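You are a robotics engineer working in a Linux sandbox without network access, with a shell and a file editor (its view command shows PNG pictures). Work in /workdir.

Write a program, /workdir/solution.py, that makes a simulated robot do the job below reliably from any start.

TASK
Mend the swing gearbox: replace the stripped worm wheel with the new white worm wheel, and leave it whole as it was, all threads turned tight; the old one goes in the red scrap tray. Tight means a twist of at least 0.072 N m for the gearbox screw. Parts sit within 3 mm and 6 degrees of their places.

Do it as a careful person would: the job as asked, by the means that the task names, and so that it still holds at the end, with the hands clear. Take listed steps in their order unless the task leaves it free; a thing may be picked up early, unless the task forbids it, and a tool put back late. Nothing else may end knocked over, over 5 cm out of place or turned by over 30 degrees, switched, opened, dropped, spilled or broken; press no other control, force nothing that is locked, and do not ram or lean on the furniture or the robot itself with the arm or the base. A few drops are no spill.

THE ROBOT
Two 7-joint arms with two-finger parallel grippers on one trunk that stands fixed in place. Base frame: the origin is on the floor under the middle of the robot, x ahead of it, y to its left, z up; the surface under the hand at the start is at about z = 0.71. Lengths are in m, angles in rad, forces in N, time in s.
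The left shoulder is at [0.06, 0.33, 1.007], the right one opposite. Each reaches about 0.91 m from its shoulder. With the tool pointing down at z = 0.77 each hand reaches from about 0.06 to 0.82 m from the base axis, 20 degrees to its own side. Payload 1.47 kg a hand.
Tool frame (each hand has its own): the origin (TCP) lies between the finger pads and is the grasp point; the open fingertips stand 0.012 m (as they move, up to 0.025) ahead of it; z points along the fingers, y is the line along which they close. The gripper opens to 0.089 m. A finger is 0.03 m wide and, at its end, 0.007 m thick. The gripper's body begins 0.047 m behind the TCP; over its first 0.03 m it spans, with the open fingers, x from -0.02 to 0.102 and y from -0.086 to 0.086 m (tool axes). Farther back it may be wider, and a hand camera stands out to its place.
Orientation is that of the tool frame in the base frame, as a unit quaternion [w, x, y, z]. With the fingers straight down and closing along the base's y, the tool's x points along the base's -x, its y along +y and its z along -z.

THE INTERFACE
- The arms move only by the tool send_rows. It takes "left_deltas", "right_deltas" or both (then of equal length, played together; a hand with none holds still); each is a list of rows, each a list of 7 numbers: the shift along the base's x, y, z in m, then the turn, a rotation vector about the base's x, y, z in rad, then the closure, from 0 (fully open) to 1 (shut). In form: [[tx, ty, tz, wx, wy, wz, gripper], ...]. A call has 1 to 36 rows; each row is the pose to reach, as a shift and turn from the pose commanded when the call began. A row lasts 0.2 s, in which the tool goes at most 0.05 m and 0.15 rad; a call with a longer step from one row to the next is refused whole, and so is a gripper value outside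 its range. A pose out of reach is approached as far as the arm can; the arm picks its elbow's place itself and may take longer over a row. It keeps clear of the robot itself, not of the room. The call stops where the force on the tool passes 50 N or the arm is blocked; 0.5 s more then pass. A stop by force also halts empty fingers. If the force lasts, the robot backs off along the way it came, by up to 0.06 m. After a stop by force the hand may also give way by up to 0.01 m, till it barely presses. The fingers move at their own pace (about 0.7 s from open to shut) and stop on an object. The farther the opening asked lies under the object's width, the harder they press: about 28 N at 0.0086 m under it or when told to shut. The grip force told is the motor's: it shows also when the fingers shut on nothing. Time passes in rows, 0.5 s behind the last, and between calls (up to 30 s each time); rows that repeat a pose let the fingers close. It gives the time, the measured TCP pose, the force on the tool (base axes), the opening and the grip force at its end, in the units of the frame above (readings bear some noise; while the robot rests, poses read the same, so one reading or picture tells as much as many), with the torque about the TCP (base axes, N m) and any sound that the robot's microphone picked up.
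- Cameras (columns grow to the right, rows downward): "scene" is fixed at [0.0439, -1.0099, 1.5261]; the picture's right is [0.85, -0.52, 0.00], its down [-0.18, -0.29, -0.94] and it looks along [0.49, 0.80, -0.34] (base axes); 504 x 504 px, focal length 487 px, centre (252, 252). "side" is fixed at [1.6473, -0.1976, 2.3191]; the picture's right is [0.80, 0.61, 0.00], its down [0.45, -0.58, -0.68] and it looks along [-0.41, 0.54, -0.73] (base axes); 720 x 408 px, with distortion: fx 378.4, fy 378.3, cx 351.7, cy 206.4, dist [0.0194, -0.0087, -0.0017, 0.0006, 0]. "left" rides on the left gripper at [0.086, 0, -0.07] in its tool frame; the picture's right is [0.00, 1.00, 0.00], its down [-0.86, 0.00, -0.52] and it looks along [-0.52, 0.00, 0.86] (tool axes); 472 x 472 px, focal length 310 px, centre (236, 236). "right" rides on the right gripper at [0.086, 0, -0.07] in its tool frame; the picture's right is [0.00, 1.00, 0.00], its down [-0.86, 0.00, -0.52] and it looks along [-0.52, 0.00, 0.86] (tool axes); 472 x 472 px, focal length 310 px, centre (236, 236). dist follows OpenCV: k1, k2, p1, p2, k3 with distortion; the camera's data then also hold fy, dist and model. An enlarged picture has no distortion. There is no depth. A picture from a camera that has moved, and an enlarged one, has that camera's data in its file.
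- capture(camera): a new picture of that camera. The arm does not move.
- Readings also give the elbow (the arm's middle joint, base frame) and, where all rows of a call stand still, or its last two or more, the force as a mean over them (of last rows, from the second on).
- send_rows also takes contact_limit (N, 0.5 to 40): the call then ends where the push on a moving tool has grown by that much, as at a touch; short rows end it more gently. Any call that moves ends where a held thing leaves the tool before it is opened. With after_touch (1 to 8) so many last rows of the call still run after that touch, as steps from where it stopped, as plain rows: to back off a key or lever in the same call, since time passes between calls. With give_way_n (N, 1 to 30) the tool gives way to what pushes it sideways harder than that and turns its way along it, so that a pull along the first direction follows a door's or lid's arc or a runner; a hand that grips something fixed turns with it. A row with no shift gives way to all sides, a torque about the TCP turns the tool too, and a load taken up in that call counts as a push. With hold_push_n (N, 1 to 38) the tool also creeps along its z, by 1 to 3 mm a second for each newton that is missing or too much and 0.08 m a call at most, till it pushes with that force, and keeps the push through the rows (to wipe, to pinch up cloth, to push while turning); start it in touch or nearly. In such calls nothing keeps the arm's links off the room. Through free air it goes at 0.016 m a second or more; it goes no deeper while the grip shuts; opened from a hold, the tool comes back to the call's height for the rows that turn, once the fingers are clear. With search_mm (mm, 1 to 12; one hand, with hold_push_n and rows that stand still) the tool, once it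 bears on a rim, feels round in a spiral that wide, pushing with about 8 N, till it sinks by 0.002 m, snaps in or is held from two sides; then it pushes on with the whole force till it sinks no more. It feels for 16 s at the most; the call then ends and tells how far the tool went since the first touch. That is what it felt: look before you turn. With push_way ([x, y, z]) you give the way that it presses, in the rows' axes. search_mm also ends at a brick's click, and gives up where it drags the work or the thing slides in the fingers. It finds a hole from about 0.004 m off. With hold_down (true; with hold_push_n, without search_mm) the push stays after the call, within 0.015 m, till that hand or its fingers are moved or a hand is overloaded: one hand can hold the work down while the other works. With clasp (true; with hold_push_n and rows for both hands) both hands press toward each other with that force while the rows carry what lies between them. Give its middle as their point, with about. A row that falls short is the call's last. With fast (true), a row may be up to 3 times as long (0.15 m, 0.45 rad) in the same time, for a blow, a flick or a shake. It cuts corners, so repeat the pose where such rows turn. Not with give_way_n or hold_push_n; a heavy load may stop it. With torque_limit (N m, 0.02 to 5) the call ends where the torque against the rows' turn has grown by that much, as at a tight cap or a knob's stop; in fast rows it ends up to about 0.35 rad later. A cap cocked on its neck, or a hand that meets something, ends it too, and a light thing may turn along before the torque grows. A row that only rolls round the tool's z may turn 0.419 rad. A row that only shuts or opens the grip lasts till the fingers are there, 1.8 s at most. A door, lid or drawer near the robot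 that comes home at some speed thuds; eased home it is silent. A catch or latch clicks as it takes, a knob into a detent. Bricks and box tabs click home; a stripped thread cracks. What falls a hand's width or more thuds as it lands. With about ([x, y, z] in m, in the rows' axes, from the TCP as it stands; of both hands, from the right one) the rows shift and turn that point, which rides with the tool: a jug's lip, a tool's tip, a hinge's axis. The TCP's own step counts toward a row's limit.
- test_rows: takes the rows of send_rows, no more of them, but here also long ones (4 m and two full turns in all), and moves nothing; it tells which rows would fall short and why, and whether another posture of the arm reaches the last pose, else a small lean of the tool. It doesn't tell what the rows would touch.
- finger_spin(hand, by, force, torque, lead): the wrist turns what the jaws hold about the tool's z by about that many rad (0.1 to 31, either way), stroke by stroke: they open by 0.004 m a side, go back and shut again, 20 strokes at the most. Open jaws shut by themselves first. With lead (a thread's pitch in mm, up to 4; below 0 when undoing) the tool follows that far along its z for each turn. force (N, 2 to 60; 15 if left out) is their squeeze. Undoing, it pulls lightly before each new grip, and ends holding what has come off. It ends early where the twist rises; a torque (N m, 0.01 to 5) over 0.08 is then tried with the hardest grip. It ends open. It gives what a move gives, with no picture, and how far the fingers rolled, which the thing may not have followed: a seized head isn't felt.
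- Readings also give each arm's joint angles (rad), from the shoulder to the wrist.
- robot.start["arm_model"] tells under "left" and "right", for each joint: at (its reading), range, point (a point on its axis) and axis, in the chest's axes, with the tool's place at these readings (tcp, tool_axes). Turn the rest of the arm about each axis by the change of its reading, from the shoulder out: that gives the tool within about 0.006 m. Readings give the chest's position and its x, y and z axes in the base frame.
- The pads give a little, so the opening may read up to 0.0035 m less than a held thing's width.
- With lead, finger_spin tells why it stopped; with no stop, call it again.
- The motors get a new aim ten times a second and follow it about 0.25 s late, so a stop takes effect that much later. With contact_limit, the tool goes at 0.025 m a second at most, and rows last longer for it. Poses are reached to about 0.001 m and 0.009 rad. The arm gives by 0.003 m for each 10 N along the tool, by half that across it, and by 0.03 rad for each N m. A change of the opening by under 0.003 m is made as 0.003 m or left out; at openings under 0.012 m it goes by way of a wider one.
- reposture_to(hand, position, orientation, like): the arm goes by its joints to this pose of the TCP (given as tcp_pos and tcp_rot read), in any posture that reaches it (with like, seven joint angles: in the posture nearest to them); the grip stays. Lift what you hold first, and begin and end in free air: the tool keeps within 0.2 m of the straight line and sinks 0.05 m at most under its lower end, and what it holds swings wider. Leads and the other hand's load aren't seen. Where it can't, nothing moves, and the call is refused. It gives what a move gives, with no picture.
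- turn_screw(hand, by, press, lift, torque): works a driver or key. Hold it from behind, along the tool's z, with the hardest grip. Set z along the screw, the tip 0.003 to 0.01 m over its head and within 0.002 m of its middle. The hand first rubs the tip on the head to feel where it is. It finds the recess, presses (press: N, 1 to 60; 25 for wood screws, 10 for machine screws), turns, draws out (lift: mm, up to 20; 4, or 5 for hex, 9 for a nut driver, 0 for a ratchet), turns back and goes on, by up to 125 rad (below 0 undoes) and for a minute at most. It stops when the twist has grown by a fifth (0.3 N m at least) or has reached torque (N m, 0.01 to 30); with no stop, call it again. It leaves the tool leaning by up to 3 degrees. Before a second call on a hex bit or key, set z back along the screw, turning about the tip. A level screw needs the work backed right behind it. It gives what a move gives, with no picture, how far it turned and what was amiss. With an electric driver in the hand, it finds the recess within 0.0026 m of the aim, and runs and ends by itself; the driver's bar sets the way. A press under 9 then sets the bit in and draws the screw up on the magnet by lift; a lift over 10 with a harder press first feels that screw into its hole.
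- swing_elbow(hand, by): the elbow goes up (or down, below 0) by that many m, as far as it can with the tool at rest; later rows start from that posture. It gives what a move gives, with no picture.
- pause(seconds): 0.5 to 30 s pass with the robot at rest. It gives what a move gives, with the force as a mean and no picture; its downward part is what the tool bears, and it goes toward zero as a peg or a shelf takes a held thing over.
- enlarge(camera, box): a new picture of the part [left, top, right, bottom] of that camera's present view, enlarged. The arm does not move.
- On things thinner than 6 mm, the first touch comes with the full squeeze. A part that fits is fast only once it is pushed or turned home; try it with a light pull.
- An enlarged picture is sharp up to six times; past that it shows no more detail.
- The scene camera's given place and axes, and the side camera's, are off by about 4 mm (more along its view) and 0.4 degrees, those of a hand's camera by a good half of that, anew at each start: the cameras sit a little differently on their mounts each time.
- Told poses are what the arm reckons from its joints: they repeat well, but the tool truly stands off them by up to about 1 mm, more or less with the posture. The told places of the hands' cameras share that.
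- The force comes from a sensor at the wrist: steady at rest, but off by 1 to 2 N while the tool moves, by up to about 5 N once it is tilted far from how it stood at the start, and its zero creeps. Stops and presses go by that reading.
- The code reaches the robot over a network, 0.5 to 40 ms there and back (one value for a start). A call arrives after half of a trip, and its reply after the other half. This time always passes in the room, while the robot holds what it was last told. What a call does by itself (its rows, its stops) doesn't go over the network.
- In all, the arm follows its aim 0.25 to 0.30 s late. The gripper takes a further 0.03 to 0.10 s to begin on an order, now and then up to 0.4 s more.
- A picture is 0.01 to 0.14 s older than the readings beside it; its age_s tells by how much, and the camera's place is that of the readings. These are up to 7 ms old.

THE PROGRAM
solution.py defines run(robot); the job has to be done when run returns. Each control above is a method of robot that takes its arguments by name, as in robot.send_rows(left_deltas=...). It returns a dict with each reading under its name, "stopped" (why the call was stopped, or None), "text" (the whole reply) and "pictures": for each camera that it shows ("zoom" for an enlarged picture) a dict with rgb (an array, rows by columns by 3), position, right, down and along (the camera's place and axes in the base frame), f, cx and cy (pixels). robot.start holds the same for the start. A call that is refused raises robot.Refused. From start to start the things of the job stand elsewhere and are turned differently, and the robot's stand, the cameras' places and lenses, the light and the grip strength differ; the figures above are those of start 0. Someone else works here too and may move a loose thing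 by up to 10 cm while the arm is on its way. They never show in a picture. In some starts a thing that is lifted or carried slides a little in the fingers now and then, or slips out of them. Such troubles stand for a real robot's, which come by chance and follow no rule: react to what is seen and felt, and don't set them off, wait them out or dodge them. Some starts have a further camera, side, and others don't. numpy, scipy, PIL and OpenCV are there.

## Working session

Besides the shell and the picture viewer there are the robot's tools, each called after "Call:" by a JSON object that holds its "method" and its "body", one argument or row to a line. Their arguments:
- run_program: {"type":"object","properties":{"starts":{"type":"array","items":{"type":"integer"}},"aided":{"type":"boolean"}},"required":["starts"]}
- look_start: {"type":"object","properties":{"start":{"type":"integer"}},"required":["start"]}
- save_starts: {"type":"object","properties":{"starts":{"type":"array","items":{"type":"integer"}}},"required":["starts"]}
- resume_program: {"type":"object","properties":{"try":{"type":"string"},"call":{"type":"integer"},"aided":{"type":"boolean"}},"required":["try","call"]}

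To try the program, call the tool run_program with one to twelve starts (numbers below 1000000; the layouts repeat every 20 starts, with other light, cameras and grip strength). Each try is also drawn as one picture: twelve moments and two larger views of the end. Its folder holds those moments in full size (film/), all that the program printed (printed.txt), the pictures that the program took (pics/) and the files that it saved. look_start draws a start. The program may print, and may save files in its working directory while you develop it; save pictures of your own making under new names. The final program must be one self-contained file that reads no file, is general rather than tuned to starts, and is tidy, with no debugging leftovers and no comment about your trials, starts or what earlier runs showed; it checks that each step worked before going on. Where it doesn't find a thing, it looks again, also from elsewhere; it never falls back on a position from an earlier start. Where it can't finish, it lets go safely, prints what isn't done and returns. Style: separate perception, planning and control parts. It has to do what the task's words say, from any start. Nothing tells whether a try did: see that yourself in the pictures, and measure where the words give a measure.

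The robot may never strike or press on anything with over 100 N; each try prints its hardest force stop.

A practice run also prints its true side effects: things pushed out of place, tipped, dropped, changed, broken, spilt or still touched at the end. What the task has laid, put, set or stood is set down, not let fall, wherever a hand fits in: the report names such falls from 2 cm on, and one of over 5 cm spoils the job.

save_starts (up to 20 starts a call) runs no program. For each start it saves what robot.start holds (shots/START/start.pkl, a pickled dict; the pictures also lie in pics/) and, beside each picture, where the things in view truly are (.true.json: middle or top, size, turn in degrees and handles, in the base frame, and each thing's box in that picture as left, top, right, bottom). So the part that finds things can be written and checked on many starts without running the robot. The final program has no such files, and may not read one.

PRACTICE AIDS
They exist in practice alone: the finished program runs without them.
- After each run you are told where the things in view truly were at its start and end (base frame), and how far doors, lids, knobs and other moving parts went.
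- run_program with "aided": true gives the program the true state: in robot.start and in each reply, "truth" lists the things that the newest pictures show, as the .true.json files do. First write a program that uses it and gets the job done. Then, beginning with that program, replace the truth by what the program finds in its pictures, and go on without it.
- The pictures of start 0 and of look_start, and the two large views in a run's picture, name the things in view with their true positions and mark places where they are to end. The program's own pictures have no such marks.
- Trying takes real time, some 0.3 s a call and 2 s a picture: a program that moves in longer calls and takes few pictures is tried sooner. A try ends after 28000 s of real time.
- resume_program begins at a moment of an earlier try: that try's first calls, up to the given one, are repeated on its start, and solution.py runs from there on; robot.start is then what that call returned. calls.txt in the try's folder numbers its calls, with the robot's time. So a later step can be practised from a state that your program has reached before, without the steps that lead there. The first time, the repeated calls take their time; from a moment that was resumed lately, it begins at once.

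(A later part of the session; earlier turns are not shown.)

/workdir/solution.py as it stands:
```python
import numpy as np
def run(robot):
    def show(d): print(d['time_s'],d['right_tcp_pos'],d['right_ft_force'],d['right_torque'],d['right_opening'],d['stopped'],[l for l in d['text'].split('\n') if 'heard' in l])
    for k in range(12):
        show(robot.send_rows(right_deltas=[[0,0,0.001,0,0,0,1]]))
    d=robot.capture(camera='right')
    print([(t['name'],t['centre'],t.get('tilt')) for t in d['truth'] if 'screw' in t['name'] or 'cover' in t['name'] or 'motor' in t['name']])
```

```bash
cd /workdir; ls; cat build.sh; wc -l src/*; cat src/a_head.py
```

```text
build.sh
pics
runs
shots
solution.py
src
start0
tmp
tools
#!/bin/sh
cd /workdir/src
if [ "$1" = final ]; then cat a_head.py b_sight.py c_plan.py d_control.py e_job.py > ../solution.py
else cat a_head.py b_sight.py c_plan.py d_control.py e_job.py z_dev.py > ../solution.py; fi
python -c "import ast;exec(open('../solution.py').read())" && python -m pyflakes ../solution.py 2>/dev/null; wc -l ../solution.py
  138 src/a_head.py
  268 src/b_sight.py
  120 src/c_plan.py
  161 src/control.py
  165 src/d_control.py
   32 src/devlog.py
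  471 src/e_job.py
  317 src/job0.py
   73 src/z_dev.py
 1745 total
"""Mend the swing gearbox of a pedestal fan: swap its stripped worm wheel for the new one.

The right hand takes the gearbox apart and builds it up again. The left hand holds the motor
down while the knob is pulled, brings the old wheel to the tray, and holds the screwdriver while
the right hand changes its grip on it.
"""
from dataclasses import dataclass

import cv2
import numpy as np
from scipy.optimize import least_squares
from scipy.spatial.transform import Rotation

# ---------------------------------------------------------------------------------------------
# Geometry
# ---------------------------------------------------------------------------------------------

UP = np.array([0.0, 0.0, 1.0])


class Unfinished(Exception):
    """A step of the job could not be done."""


class Slipped(Unfinished):
    """What the hand was to hold is not, or no longer, between its fingers."""


def wrap(angle):
    return (angle + np.pi) % (2 * np.pi) - np.pi


def unit(angle):
    return np.array([np.cos(angle), np.sin(angle)])


def bearing(vector):
    return float(np.arctan2(vector[1], vector[0]))


def length(vector):
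    return float(np.linalg.norm(vector))


def at(xy, z):
    return np.array([xy[0], xy[1], z])


def turn(rotation_vector):
    return Rotation.from_rotvec(rotation_vector).as_matrix()


def tool_axes(heading, lean=(0, 0, 0)):
    """Axes of a tool that points down, camera side toward heading, and is then turned by lean."""
    c, s = unit(heading)
    return turn(lean) @ np.array([[c, s, 0], [s, -c, 0], [0, 0, -1.0]])


def lean_towards(direction, angle):
    """The lean that brings the wrist toward a compass direction."""
    return angle * at(unit(direction + np.pi / 2), 0)


# ---------------------------------------------------------------------------------------------
# The shapes of the hand and of the work (m)
# ---------------------------------------------------------------------------------------------

FULL_GAP = 0.089
FINGERTIP = 0.0248
CAMERA_PLACE = np.array([0.086, 0.0, -0.07])
CAMERA_AXES = np.array([[0, 1, 0], [-0.856, 0, -0.517], [-0.517, 0, 0.856]])
SHOULDERS = {"left": np.array([0.06, 0.33]), "right": np.array([0.06, -0.33])}

TABLE = 0.71
BOARD_TOP = TABLE + 0.008
TRAY_FLOOR = TABLE + 0.004
HOUSING_TOP = TABLE + 0.063
SPINDLE_TOP = TABLE + 0.113
PLATE = 0.0037
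HEAD = 0.0036
HEAD_TOP = HOUSING_TOP + PLATE + HEAD
THREAD = 0.005
SCREW_LENGTH = 0.015
SCREW_PATTERN = np.array([[0.030, 0.031], [-0.030, 0.031], [-0.030, -0.031]])
DRIVER_AXIS = TABLE + 0.0235
DRIVER_SLOPE = np.radians(3.4)
HANDLE_WIDTH = 0.0335
NECK_WIDTH = 0.0274
SHAFT_RADIUS = 0.003
DRIVER_REACH = 0.176

WHOLE, FAR, NEAR = 0, 1, -1
EITHER, BRIGHT, DARK = 0, 1, -1


@dataclass(frozen=True)
class Rim:
    """A circular edge: how far under the top it lies, which half shows, how its inside looks."""
    radius: float
    drop: float = 0.0
    arc: int = WHOLE
    shade: int = EITHER


@dataclass(frozen=True)
class Part:
    """A part on the spindle: its size, how deep the fingers take it, and where its foot sits."""
    name: str
    height: float
    width: float
    depth: float
    seat: float
    colour: str
    rims: tuple

    @property
    def hang(self):
        """How far the foot hangs under the grasp point."""
        return FINGERTIP + self.height - self.depth

    @property
    def open_gap(self):
        return self.width + 0.016


WHEEL_RIMS = (Rim(0.0074), Rim(0.003, shade=DARK))
KNOB = Part("knob", 0.026, 0.0216, 0.019, TABLE + 0.100, "white",
            (Rim(0.009, shade=BRIGHT), Rim(0.0109, 0.0023, shade=BRIGHT)))
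COVER = Part("cover", 0.031, 0.0268, 0.017, HOUSING_TOP, "grey",
             (Rim(0.0135), Rim(0.0029, shade=DARK)))
COLLAR = Part("collar", 0.010, 0.0187, 0.0088, TABLE + 0.080, "yellow",
              (Rim(0.0095), Rim(0.003, 0.0003)))
OLD_WHEEL = Part("stripped wheel", 0.036, 0.0145, 0.015, TABLE + 0.044, "yellow", WHEEL_RIMS)
NEW_WHEEL = Part("white wheel", 0.036, 0.0145, 0.015, TABLE + 0.044, "white", WHEEL_RIMS)
HEAD_RIMS = (Rim(0.0036, shade=BRIGHT), Rim(0.0027, shade=DARK),
             Rim(0.0045, 0.001, FAR, BRIGHT), Rim(0.0045, HEAD, NEAR))
HOLE_RIMS = (Rim(0.0024, shade=DARK),)
```

```bash
cd /workdir; cat src/b_sight.py
```

```text
# ---------------------------------------------------------------------------------------------
# Perception
# ---------------------------------------------------------------------------------------------

class Camera:
    """What is learnt about one camera: its colour gains, and its mounting error in its own axes."""

    def __init__(self, picture):
        pixels = picture["rgb"].reshape(-1, 3).astype(float)
        pixels = pixels[(pixels[:, 1] > 35) & (pixels.max(axis=1) < 245)]
        grey = np.median(pixels / pixels[:, 1:2], axis=0) * np.median(pixels[:, 1])
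        self.gains = np.float32(0.35 / grey)
        self.mount = np.zeros(6)

    def view(self, picture):
        return View(picture, self.gains, self.mount)

    def calibrate(self, sightings):
        """Fit the mounting error to views of the seated screws, given as (view, pattern) pairs."""
        def misfit(guess):
            mount, true_places = guess[:6], screw_places(guess[6:8], guess[8])
            errors = [mount[:3] / 0.002, mount[3:] / 0.004]
            for view, pattern in sightings:
                mended = View(view.picture, self.gains, mount)
                for seen, true in zip(pattern.places, true_places):
                    errors.append((mended.ground(view.pixel(at(seen, HEAD_TOP)), HEAD_TOP) - true) / 0.0003)
            return np.concatenate(errors)

        first = sightings[0][1]
        self.mount = least_squares(misfit, [*self.mount, *first.centre, first.axis], x_scale=0.001).x[:6]


class View:
    """A picture together with the place and the axes of the camera that took it."""

    def __init__(self, picture, gains, mount):
        told = np.array([picture["right"], picture["down"], picture["along"]]).T
        self.picture = picture
        self.image = picture["rgb"].astype(np.float32) * gains
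        self.eye = np.array(picture["position"]) + told @ mount[:3]
        self.axes = told @ turn(mount[3:])
        self.focal = picture["f"]
        self.middle = np.array([picture["cx"], picture["cy"]]) - 0.5

    def pixel(self, points):
        seen = (points - self.eye) @ self.axes
        return self.middle + self.focal * seen[..., :2] / np.maximum(seen[..., 2:], 1e-6)

    def ray(self, pixel):
        return self.axes @ np.append((np.asarray(pixel) - self.middle) / self.focal, 1)

    def ground(self, pixel, z):
        ray = self.ray(pixel)
        return (self.eye + ray * (z - self.eye[2]) / ray[2])[:2]

    def grain(self, point):
        """The size of one pixel at a point."""
        return length(point - self.eye) / self.focal

    def from_above(self, grid, z):
        """The picture laid on a level plane, and which cells of the grid it covers."""
        levels = np.full((grid.count, grid.count), z)
        pixels = self.pixel(np.dstack([grid.places, levels])).astype(np.float32)
        image = cv2.remap(self.image, pixels, None, cv2.INTER_LINEAR, borderMode=cv2.BORDER_REPLICATE)
        return image, ((pixels >= 0) & (pixels <= np.array(self.image.shape[1::-1]) - 1)).all(axis=2)


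class Grid:
    """A square of cells around a centre; rows run along x and columns along y."""

    def __init__(self, centre, half, step):
        self.centre, self.step = np.asarray(centre)[:2], step
        self.count = 2 * int(half / step) + 1
        self.corner = self.centre - step * (self.count // 2)
        self.places = self.corner + step * np.moveaxis(np.indices((self.count, self.count)), 0, -1)

    def cell(self, xy):
        cell = np.rint((xy - self.corner) / self.step).astype(int).clip(0, self.count - 1)
        return cell[..., 0], cell[..., 1]

    def distances(self, xy):
        return np.linalg.norm(self.places - xy, axis=2)

    def peak(self, scores, near, within):
        """The best place within a distance of a point, and its score."""
        allowed = np.where(self.distances(near) <= within, scores, -np.inf)
        cell = np.unravel_index(np.argmax(allowed), allowed.shape)
        return self.places[cell], float(allowed[cell])


def blur(image, sigma):
    return cv2.GaussianBlur(np.float32(image), (0, 0), sigma)


def correlate(field, kernel):
    """The real part of the correlation of a complex field with a complex kernel."""
    return sum(cv2.filter2D(np.float32(take(field)), -1, np.float32(take(kernel)),
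                            borderType=cv2.BORDER_CONSTANT) for take in (np.real, np.imag))


def colour_mask(image, colour):
    """Which pixels of a balanced image have a colour."""
    red, green, blue = np.moveaxis(blur(image, 1), -1, 0)
    warmth = (red - blue) / (red + blue + 0.03)
    redness = (red - green) / (red + green + 0.03)
    return {
        "white": (np.abs(warmth) < 0.18) & (green > 0.48),
        "grey": np.abs(warmth) < 0.14,
        "yellow": (warmth > 0.14) & (redness < 0.6 * warmth),
        "red": (redness > 0.25) & (redness > 0.8 * warmth),
        "blue": warmth < -0.17,
    }[colour]


def rim_scores(view, grid, rims, top):
    """For each cell, how well the picture's edges follow the rims of a thing that stands there.

    Edges count by their direction and by their strength against what is around them, so that a
    clear outline scores above 1 in any light.
    """
    away = bearing(grid.centre - view.eye[:2])
    total = 0
    for rim in rims:
        image, covered = view.from_above(grid, top - rim.drop)
        along_x, along_y = np.gradient(blur(image, 1.2), axis=(0, 1))
        slope = (along_x + 1j * along_y) * covered[..., None]
        energy = np.mean(np.abs(slope) ** 2, axis=2)
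        contrast = blur(energy, 2.5) + 3 * np.median(energy[covered] if covered.any() else 0) + 2e-6
        cells = rim.radius / grid.step
        rows, columns = np.mgrid[-int(cells) - 3:int(cells) + 4, -int(cells) - 3:int(cells) + 4]
        angle = np.arctan2(columns, rows)
        ring = np.exp(-(np.hypot(rows, columns) - cells) ** 2) * (rim.arc * np.cos(angle - away) >= 0)
        ring /= ring.sum()
        if rim.shade == EITHER:
            total += correlate(np.mean(slope ** 2, axis=2) / contrast, ring * np.exp(2j * angle))
        else:
            field = np.mean(slope * np.abs(slope), axis=2) / contrast
            total += correlate(field, -rim.shade * ring * np.exp(1j * angle))
    return total / len(rims)


def find_part(view, part, near, within, count=1, by_colour=True):
    """The likeliest places of an upright part's top around a point, as (place, score) pairs."""
    grid = Grid(near, within + part.width / 2 + 0.003, max(0.8 * view.grain(near), 0.00018))
    scores = rim_scores(view, grid, part.rims, near[2])
    if by_colour:
        tinted = colour_mask(view.from_above(grid, near[2])[0], part.colour)
        scores = scores * np.minimum(1, 1.6 * blur(tinted, part.width / 4 / grid.step))
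    found = []
    for _ in range(count):
        xy, score = grid.peak(scores, near[:2], within)
        found.append((at(xy, near[2]), score))
        scores = np.where(grid.distances(xy) < part.width, 0, scores)
    return found


def crossing(sightings):
    """The point nearest to the lines of sight, given as (view, a point on the line) pairs."""
    across = [np.eye(3) - np.outer(point - view.eye, point - view.eye) / length(point - view.eye) ** 2
              for view, point in sightings]
    return np.linalg.solve(sum(across), sum(a @ view.eye for a, (view, _) in zip(across, sightings)))


def screw_places(centre, axis):
    return centre + SCREW_PATTERN @ np.array([unit(axis), unit(axis + np.pi / 2)])


@dataclass
class Pattern:
    """The three screws or screw holes as seen; axis points from the spindle to the motor."""
    centre: np.ndarray
    axis: float
    places: np.ndarray
    scores: np.ndarray

    @property
    def count(self):
        return int(np.sum(self.scores > 0.6))


def find_pattern(view, rims, near, within, axis=None):
    """The pattern of screws or holes around a point, turned about like axis if that is given."""
    grid = Grid(near, within + 0.052, max(0.8 * view.grain(near), 0.00025))
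    scores = rim_scores(view, grid, rims, near[2])
    play = 0.0008 + grid.step
    spread = cv2.dilate(np.sqrt(scores.clip(0, 1)), np.ones((2 * int(play / grid.step) + 1,) * 2))
    centres = Grid(near, within, play).places.reshape(-1, 1, 2)
    angles = np.arange(-np.pi, np.pi, 0.02) if axis is None else axis + np.arange(-0.7, 0.7, 0.02)
    fits = np.array([spread[grid.cell(screw_places(centres, angle))].sum(axis=1) for angle in angles])
    best_angle, best_centre = np.unravel_index(np.argmax(fits), fits.shape)
    guesses = screw_places(centres[best_centre], angles[best_angle])
    places, marks = map(np.array, zip(*(grid.peak(scores, guess, 2 * play) for guess in guesses)))
    weights = 1000 * marks.clip(0.05, 1)[:, None] ** 2
    pose = least_squares(lambda p: ((screw_places(p[:2], p[2]) - places) * weights).ravel(),
                         [*centres[best_centre, 0], angles[best_angle]]).x
    return Pattern(pose[:2], pose[2], places, marks)


def find_head(view, near, within):
    """The place of a seated screw's head around a point, and its score."""
    grid = Grid(near, within + 0.008, 0.00025)
    return grid.peak(rim_scores(view, grid, HEAD_RIMS, HEAD_TOP), near, within)


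def patches(view, grid, z, colour, smallest, largest):
    """The places (n by 2) of each patch of a colour whose area lies between two bounds."""
    image, covered = view.from_above(grid, z)
    mask = np.uint8(colour_mask(image, colour) & covered)
    count, labels = cv2.connectedComponents(cv2.morphologyEx(mask, cv2.MORPH_CLOSE, np.ones((7, 7))))
    areas = np.bincount(labels.ravel()) * grid.step ** 2
    return [grid.places[labels == k] for k in range(1, count) if smallest < areas[k] < largest]


def find_tray(view, near, within):
    """The middle of the red tray, or None."""
    for patch in patches(view, Grid(near, within + 0.08, 0.0015), TABLE + 0.02, "red", 0.007, 0.02):
        middle, sides, _ = cv2.minAreaRect(np.float32(patch))
        if 0.095 < min(sides) and max(sides) < 0.135:
            return np.array(middle)
    return None


@dataclass
class Driver:
    """The screwdriver as it lies: the end of its handle, and the direction to its tip."""
    butt: np.ndarray
    direction: float


def find_driver(view, near, within):
    """The screwdriver, known by the two blue ends of its handle, or None."""
    blue = patches(view, Grid(near, within + 0.1, 0.0007), DRIVER_AXIS + 0.004, "blue", 1.5e-4, 1e-3)
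    for neck in blue:
        for cap in blue:
            span = neck.mean(axis=0) - cap.mean(axis=0)
            if not 0.068 < length(span) < 0.092:
                continue
            axes = np.array([unit(bearing(span)), unit(bearing(span) + np.pi / 2)])
            (neck_low, neck_high), (cap_low, cap_high) = (
                np.percentile(patch @ axes.T, [1, 99], axis=0) for patch in (neck, cap))
            if neck_high[0] - neck_low[0] > cap_high[0] - cap_low[0]:
                butt = np.array([cap_low[0], (cap_low[1] + cap_high[1]) / 2]) @ axes
                return Driver(butt, bearing((neck_low + neck_high) / 2 @ axes - butt))
    return None


def find_tip(view, near):
    """The pixel of the driver's tip, or None: where its shaft, rising from the picture's foot, ends."""
    half = round(SHAFT_RADIUS / view.grain(near))
    downward, across = np.abs(np.gradient(np.log(blur(view.image.mean(axis=2), 1.5) + 0.03)))
    sides = np.sqrt(np.roll(across, half, axis=1) * np.roll(across, -half, axis=1))
    stretch = cv2.blur(sides, (1, 2 * half + 1))
    ending = np.roll(stretch, -half, axis=0) - np.roll(stretch, half, axis=0)
    scores = np.sqrt(ending.clip(0) * cv2.blur(downward, (2 * half - 1, 1)))
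    rows, columns = np.indices(scores.shape)
    expected = view.pixel(near)
    scores[np.hypot(columns - expected[0], rows - expected[1]) > 4 * half] = 0
    row, column = np.unravel_index(np.argmax(scores), scores.shape)
    return np.array([column, row]) if scores[row, column] > 0.012 else None


def clutter(view, grid):
    """For each cell, 1 where the bench shows colour or edges, 0 where it is bare, between if unseen."""
    image, covered = view.from_above(grid, TABLE)
    edges = np.hypot(*np.gradient(np.log(blur(image.mean(axis=2), 0.7) + 0.05))) > 0.08
    return np.where(covered, edges | ~colour_mask(image, "grey"), 0.15)
```

```bash
cd /workdir; cat src/c_plan.py src/d_control.py src/z_dev.py
```

```text
# ---------------------------------------------------------------------------------------------
# Planning
# ---------------------------------------------------------------------------------------------

ROLL_RANGE = 2.45
HALF_STROKE = 2.25
HOVER = 0.08
CRUISE = TABLE + 0.2
LOOKOUT = TABLE + 0.32
RESTS = {"left": np.array([0.33, 0.45, 1.0]), "right": np.array([0.33, -0.42, 1.0])}
WORK_AREAS = {"left": np.array([0.55, 0.15]), "right": np.array([0.52, -0.17])}
HANDOVER = np.array([0.40, -0.08, 1.0])


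def azimuth(side, xy):
    return bearing(np.asarray(xy)[:2] - SHOULDERS[side])


def stretch(side, xy):
    return np.linalg.norm(np.asarray(xy)[..., :2] - SHOULDERS[side], axis=-1)


def reach(z):
    """How far from its shoulder a hand that points down gets at a height."""
    return np.sqrt(0.715 ** 2 - (z - 0.746) ** 2)


def nearest_heading(side, xy, wish):
    """The heading nearest to a wish that the wrist can take at a place."""
    return azimuth(side, xy) + np.clip(wrap(wish - azimuth(side, xy)), -ROLL_RANGE, ROLL_RANGE)


def within_reach(side, xy, z):
    """The place nearest to xy that the hand can take at a height."""
    distance = np.clip(stretch(side, xy), 0.28, reach(z) - 0.005)
    return at(SHOULDERS[side] + distance * unit(azimuth(side, xy)), z)


def lookouts(side, near):
    """High poses from which to search around a place, the most promising first."""
    ahead = azimuth(side, near)
    for shift, wish in (([0, 0], np.pi), ([0, 0], ahead + 1.3), ([0, 0], ahead - 1.3),
                        ([0, 0.15], np.pi), ([0, -0.15], np.pi), ([-0.12, 0], ahead)):
        place = within_reach(side, near + shift + 0.04 * unit(wish), LOOKOUT)
        yield place, nearest_heading(side, place, wish)


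def work_heading(gearbox):
    """A heading square to the cover's edges with the camera on the side away from the shoulder."""
    wish = azimuth("right", gearbox.centre) + 0.75
    return wish + wrap(4 * (gearbox.axis - wish)) / 4


def inspection_place(centre, heading):
    """Where the hand stands for its camera to look almost straight down on the gearbox."""
    return within_reach("right", centre - 0.048 * unit(heading), CRUISE + 0.005)


def parking_spot(grid, clutter_map, gearbox, driver, taken, room, sides):
    """A bare spot of the bench in front of the work, near the gearbox and in reach of the sides.

    taken lists (place, room) for the spots given out before.
    """
    def motor_distance(places):
        offset = places - gearbox.centre
        along = np.clip(offset @ unit(gearbox.axis), 0, 0.11)
        return np.linalg.norm(offset - along[..., None] * unit(gearbox.axis), axis=-1)

    size = 2 * int((room + 0.025) / grid.step) + 1
    cost = grid.distances(gearbox.centre) + 2 * cv2.blur(np.float32(clutter_map), (size, size))
    ahead = grid.places[..., 0] - driver.butt[0]
    allowed = (ahead > -0.22) & (ahead < 0.04) & (grid.places[..., 0] > 0.22)
    allowed &= motor_distance(grid.places) > 0.135
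    allowed &= motor_distance(grid.places + 0.1 * unit(work_heading(gearbox))) > 0.07
    for side in sides:
        allowed &= (stretch(side, grid.places) > 0.3) & (stretch(side, grid.places) < 0.66)
    for place, other_room in taken:
        allowed &= grid.distances(place) > room + other_room + 0.035
    if not allowed.any():
        raise Unfinished("there is no room on the bench to put the parts down")
    return grid.places[allowed][np.argmin(cost[allowed])]


@dataclass
class HoldDown:
    """A way for the left hand to press on the cover from one side, with its fingers shut."""
    side: float
    heading: float
    lean: np.ndarray
    press: np.ndarray

    def backed_off(self, outward, upward):
        return self.press + at(outward * unit(self.side), upward)


def hold_downs(gearbox):
    """Ways to hold the gearbox down that pass by the motor's body, the handiest first."""
    for offset in np.radians([35, 50, 25, 70, 90, -55, -70, 110, -90]):
        side = gearbox.axis % (2 * np.pi) + offset
        lean = lean_towards(side, np.radians(60))
        for roll in (np.pi / 2, -np.pi / 2):
            heading = nearest_heading("left", gearbox.centre, side + roll)
            fingertip = at(gearbox.centre + 0.028 * unit(side), HOUSING_TOP + PLATE + 0.006)
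            if abs(wrap(heading - side - roll)) < 0.2:
                yield HoldDown(side, heading, lean, fingertip - FINGERTIP * tool_axes(heading, lean)[:, 2])


def driver_pose(tip_goal, tip, heading):
    """The place and the lean that bring the driver's tip (tool axes) to a goal, upright if in reach."""
    short = stretch("right", tip_goal) - (reach(tip_goal[2] + tip[2]) - 0.003)
    lean = lean_towards(azimuth("right", tip_goal) + np.pi, max(0, short) / 0.43)
    return tip_goal - tool_axes(heading, lean) @ tip, lean


def crosswise_pose():
    """The place and the lean at which the right hand holds the driver upright by its side."""
    lean = np.array([np.pi / 2 - DRIVER_SLOPE, 0, 0])
    return HANDOVER + 0.068 * UP + turn(lean) @ (0.0125 * UP), lean


# ---------------------------------------------------------------------------------------------
# Control
# ---------------------------------------------------------------------------------------------

class Arm:
    """One arm with its gripper and camera.

    The pose that it is meant to have is a place (aim), a heading, a lean and the fingers' gap.
    Rows count from the pose that the robot holds as commanded; origin is the reckoning of that.
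    """

    def __init__(self, robot, side):
        self.robot, self.side = robot, side
        self.camera = Camera(robot.start["pictures"][side])
        self.read(robot.start)
        self.gap = min(self.opening + 0.0005, FULL_GAP)
        self.heading = 0.0
        self.sync()

    def read(self, reply):
        self.reply = reply
        w, x, y, z = reply[self.side + "_tcp_rot"]
        self.place = np.array(reply[self.side + "_tcp_pos"])
        self.axes = Rotation.from_quat([x, y, z, w]).as_matrix()
        self.force = np.array(reply.get(self.side + "_mean force", reply[self.side + "_ft_force"]))
        self.twist = reply[self.side + "_torque"][2]
        self.opening = reply[self.side + "_opening"]
        self.roll = reply[self.side + "_joint angles"][6]

    def measured(self):
        """The place, heading and lean as read; the wrist's roll tells which way round it stands."""
        pivot = np.cross(-UP, self.axes[:, 2])
        lean = pivot / max(length(pivot), 1e-9) * np.arctan2(length(pivot), -self.axes[2, 2])
        near = self.heading
        if length(lean) < 0.3:
            near = azimuth(self.side, self.place) + (self.roll if self.side == "left" else -self.roll)
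        return self.place, near + wrap(bearing((turn(-lean) @ self.axes)[:, 0]) - near), lean

    def sync(self):
        self.aim, self.heading, self.lean = self.origin = self.measured()

    def pose(self, place=None, heading=None, lean=None, gap=None):
        """A pose that is like the present one wherever nothing else is given."""
        return (self.aim if place is None else np.array(place, float),
                self.heading if heading is None else heading,
                self.lean if lean is None else np.array(lean, float),
                self.gap if gap is None else gap)

    def interpolate(self, route, step):
        """Cut a route into poses that lie one row apart."""
        last, poses = self.origin, []
        for place, heading, lean, gap in route:
            shift, roll, tilt = length(place - last[0]), abs(heading - last[1]), length(lean - last[2])
            only_rolls = shift < 0.003 and tilt < 0.01 and length(lean) < 0.01
            count = int(np.ceil(max(1, shift / step, (tilt + roll) / (0.41 if only_rolls else 0.14))))
            for k in range(1, count + 1):
                poses.append((*(a + (b - a) * k / count for a, b in zip(last, (place, heading, lean))), gap))
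            last = (place, heading, lean)
        return poses

    def rows(self, poses):
        """Poses as the robot takes them, with each turn continuing the one before."""
        start, spin, rows = tool_axes(*self.origin[1:]), np.zeros(3), []
        for place, heading, lean, gap in poses:
            short = Rotation.from_matrix(tool_axes(heading, lean) @ start.T).as_rotvec()
            long = short * (1 - 2 * np.pi / max(length(short), 1e-9))
            spin = short if length(short - spin) < length(long - spin) else long
            closure = np.clip(1 - gap / FULL_GAP, 0, 1)
            rows.append([float(value) for value in (*(place - self.origin[0]), *spin, closure)])
        return {self.side + "_deltas": rows}

    def can_follow(self, route):
        return "short" not in self.robot.test_rows(**self.rows(route))["text"]

    def follow(self, route, step=0.04, **options):
        """Go along a route; returns why the robot stopped early, if it did."""
        poses = self.interpolate(route, step)
        for first in range(0, len(poses), 36):
            batch = poses[first:first + 36]
            self.read(self.robot.send_rows(**self.rows(batch), **options))
            self.aim, self.heading, self.lean, self.gap = batch[-1]
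            stopped = self.reply["stopped"]
            if stopped:
                self.sync()
                if not options and "left the tool" not in stopped:
                    raise Unfinished(f"the {self.side} arm {stopped}")
                return stopped
            if "out of reach" in self.reply["text"]:
                self.sync()
                if length(self.aim - batch[-1][0]) > 0.004:
                    raise Unfinished(f"the {self.side} arm does not reach {batch[-1][0].round(3)}")
            else:
                trust = 0 if length(self.force) > 3.5 else 0.3 if length(self.place - self.aim) < 0.002 else 1
                self.origin = tuple(a + trust * (b - a) for a, b in zip(batch[-1], self.measured()))
        return None

    def move(self, place=None, heading=None, lean=None, gap=None, dwell=0, step=0.04, **options):
        return self.follow([self.pose(place, heading, lean, gap)] * (1 + dwell), step, **options)

    def rise(self, z, step=0.04):
        self.move(at(self.aim, max(z, self.aim[2])), step=step)

    def stay(self, count, **options):
        """Send rows that stand still."""
        self.read(self.robot.send_rows(**self.rows([(*self.origin, self.gap)] * count), **options))
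        if self.reply["stopped"] or options:
            self.sync()

    def grip(self, gap):
        self.gap = gap
        self.stay(3)

    def touch(self, goal, force):
        """Go straight toward a goal till the hand is pushed back; tells whether it was."""
        start, heading, lean, _ = self.pose()
        stopped = self.move(goal, contact_limit=force)
        if stopped and "on the row's line" in stopped:
            way = (goal - start) / length(goal - start)
            self.origin = (start + way * ((self.place - start) @ way), heading, lean)
            self.aim, self.heading, self.lean = self.origin
        return bool(stopped)

    def travel(self, place, heading, height=CRUISE, gap=None):
        """Go up to a height, across, and down to a pose with the fingers pointing down."""
        upright = np.zeros(3)
        start, over = at(self.aim, max(height, self.aim[2])), at(place, max(height, place[2]))
        route = [self.pose(start, lean=upright)]
        meanwhile = 0.14 * length(over - start) / 0.04
        partway = heading - np.clip(heading - self.heading, -meanwhile, meanwhile)
        if abs(partway - self.heading) > 0.3:
            route.append(self.pose(start, partway, upright, gap))
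        route += [self.pose(over, heading, upright, gap), self.pose(place, heading, upright, gap)]
        return self.follow(route)

    def rest(self):
        """Go out of the way and take up the plain posture, with the wrist in the middle of its range."""
        place = RESTS[self.side]
        heading = azimuth(self.side, place)
        self.rise(CRUISE)
        self.move(place, np.clip(self.heading, heading - 1.5, heading + 1.5), np.zeros(3))
        x, y, z, w = Rotation.from_matrix(tool_axes(heading)).as_quat()
        plain = [-heading if self.side == "left" else heading, 0, 0, 2, 0, 1.3, 0]
        self.read(self.robot.reposture_to(hand=self.side, position=place.tolist(), orientation=[w, x, y, z], like=plain))
        self.sync()

    def holds(self, width):
        return abs(self.opening - width) < 0.0025

    def turn_screw(self, **options):
        self.read(self.robot.turn_screw(hand=self.side, **options))
        self.sync()
        return self.reply["stopped"] or ""

    def look(self, point=None, radius=None):
        """A view from the hand's camera, enlarged around a point if one is given."""
        if point is None:
            return self.camera.view(self.robot.capture(camera=self.side)["pictures"][self.side])
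        told = self.robot.start["pictures"][self.side]
        seen = CAMERA_AXES @ ((point - self.place) @ self.axes - CAMERA_PLACE)
        half = int(np.clip(told["f"] * radius / seen[2], 40, told["cx"]))
        column, row = np.clip(told["cx"] + told["f"] * seen[:2] / seen[2], half, 2 * told["cx"] - half)
        box = [int(column) - half, int(row) - half, int(column) + half, int(row) + half]
        return self.camera.view(self.robot.enlarge(camera=self.side, box=box)["pictures"]["zoom"])



# ------------------------------- development tail -------------------------------
import pickle, traceback, sys
np.set_printoptions(precision=4, suppress=True, linewidth=200)
def _stack(depth):
    f=sys._getframe(depth); names=[]; part=None
    while f:
        n=f.f_code.co_name
        if f.f_code.co_filename==_stack.__code__.co_filename and n not in('run','call','follow','move','look','<lambda>','<listcomp>','<genexpr>','_run','wrapped'): names.append(n)
        if part is None and isinstance(f.f_locals.get('part'),Part): part=f.f_locals['part'].name
        f=f.f_back
    return '>'.join(names[::-1])+(f'[{part}]' if part else '')
class Logged:
    SKIP=('time_s','left_','right_','chest','right joints','left joints','head pan')
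    def __init__(s,robot):
        s.r=robot; s.start=robot.start; s.Refused=robot.Refused; s.f=open('log.txt','w'); s.n=0; s.known={}; s.where=''; s.truth=None; s.job=None; s.screws=None
    def note(s,*a): print('##',*a,file=s.f,flush=True)
    def watch(s,truth):
        for t in truth or []:
            if 'centre' in t and 'yaw' in t and t['name']!='gearbox screw':
                o=s.known.get(t['name'])
                if o is None or np.linalg.norm(np.array(o['centre'])-t['centre'])>0.0025 or abs(o.get('tilt',0)-t.get('tilt',0))>1 or abs(o['yaw']-t['yaw'])>2:
                    s.note('truth',t['name'],t['centre'],t.get('yaw'),t.get('tilt')); s.known[t['name']]=t
        sc=sorted((t['centre'],t['tilt']) for t in truth or [] if t['name']=='gearbox screw')
        if len(sc)==3 and sc!=s.screws: s.note('truth screws',*[f"{c} {t}" for c,t in sc]); s.screws=sc
    def __getattr__(s,name):
        fn=getattr(s.r,name)
        def call(**kw):
            w=_stack(1)
            if w!=s.where: print('>>',w,file=s.f); s.where=w
            d=fn(**kw); s.n+=1
            side='left' if ('left_deltas' in kw or kw.get('hand')=='left' or kw.get('camera')=='left') else 'right'
            ex=' | '.join(l for l in d.get('text','').split('\n') if not l.startswith(s.SKIP)).replace("the force on the tool changed by as much as was asked; the commanded pose now lies on the row's line, as far along as the tool got",'touch')
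            opts={k:(len(v) if k.endswith('deltas') else v) for k,v in kw.items() if k not in('hand','camera')}
            if side+'_tcp_pos' in d:
                print(s.n,f"{d['time_s']:.0f}",name[:5],side[0],*d[side+'_tcp_pos'],'F',*d[side+'_ft_force'],'Tz',d[side+'_torque'][2],'o',d[side+'_opening'],'J',*[round(x,1) for x in d[side+'_joint angles'][4:6]],round(d[side+'_joint angles'][6],2),' '.join(f"{k.replace('left_deltas','n').replace('right_deltas','n')}={v}" for k,v in opts.items()),ex[:300],file=s.f,flush=True)
            else: print(s.n,name,side[0],ex[:300] if name=='test_rows' else '',file=s.f,flush=True)
            if name in('capture','enlarge'):
                arm=getattr(s.job,side); s.truth=d.get('truth')
                for p in d['pictures'].values():
                    q={k:v for k,v in p.items() if k!='rgb'}
                    q.update(truth=d.get('truth'),label=w,side=side,tcp=arm.place,axes=arm.axes,opening=arm.opening,gains=arm.camera.gains,mount=arm.camera.mount)
                    pickle.dump(q,open(f'p{s.n:03d}.pkl','wb')); cv2.imwrite(f'p{s.n:03d}.png',p['rgb'][:,:,::-1])
                s.watch(d.get('truth'))
            return d
        return call
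_run=run
def run(robot):
    robot=Logged(robot); robot.watch(robot.start.get('truth')); G=globals()
    def spy(owner,name):
        fn=owner[name] if isinstance(owner,dict) else getattr(owner,name)
        def wrapped(*a,**k):
            r=fn(*a,**k); robot.note(name,str(r).replace('array','').replace('\n','').replace('  ','')[:260]); return r
        if isinstance(owner,dict): owner[name]=wrapped
        else: setattr(owner,name,wrapped)
    for n in ('find_part','find_pattern','find_head','find_tray','find_driver','find_tip','crossing','parking_spot'): spy(G,n)
    for n in ('feel_head','measure_tip','tighten','check_hold'):
        if hasattr(Job,n): spy(Job,n)
    init=Job.__init__
    def keep(self,r): init(self,r); robot.job=self
    Job.__init__=keep
    body=Job.run
    def traced(self):
        try: body(self)
        except Exception as e:
            robot.note('FAILED',traceback.format_exc()); print('at call',robot.n,robot.where)
            for arm in (self.right,self.left): arm.look()
            raise
    Job.run=traced
    try: _run(robot)
    except Exception as e: print('CRASH',repr(e))
    robot.note('mount',robot.job.right.camera.mount)
```

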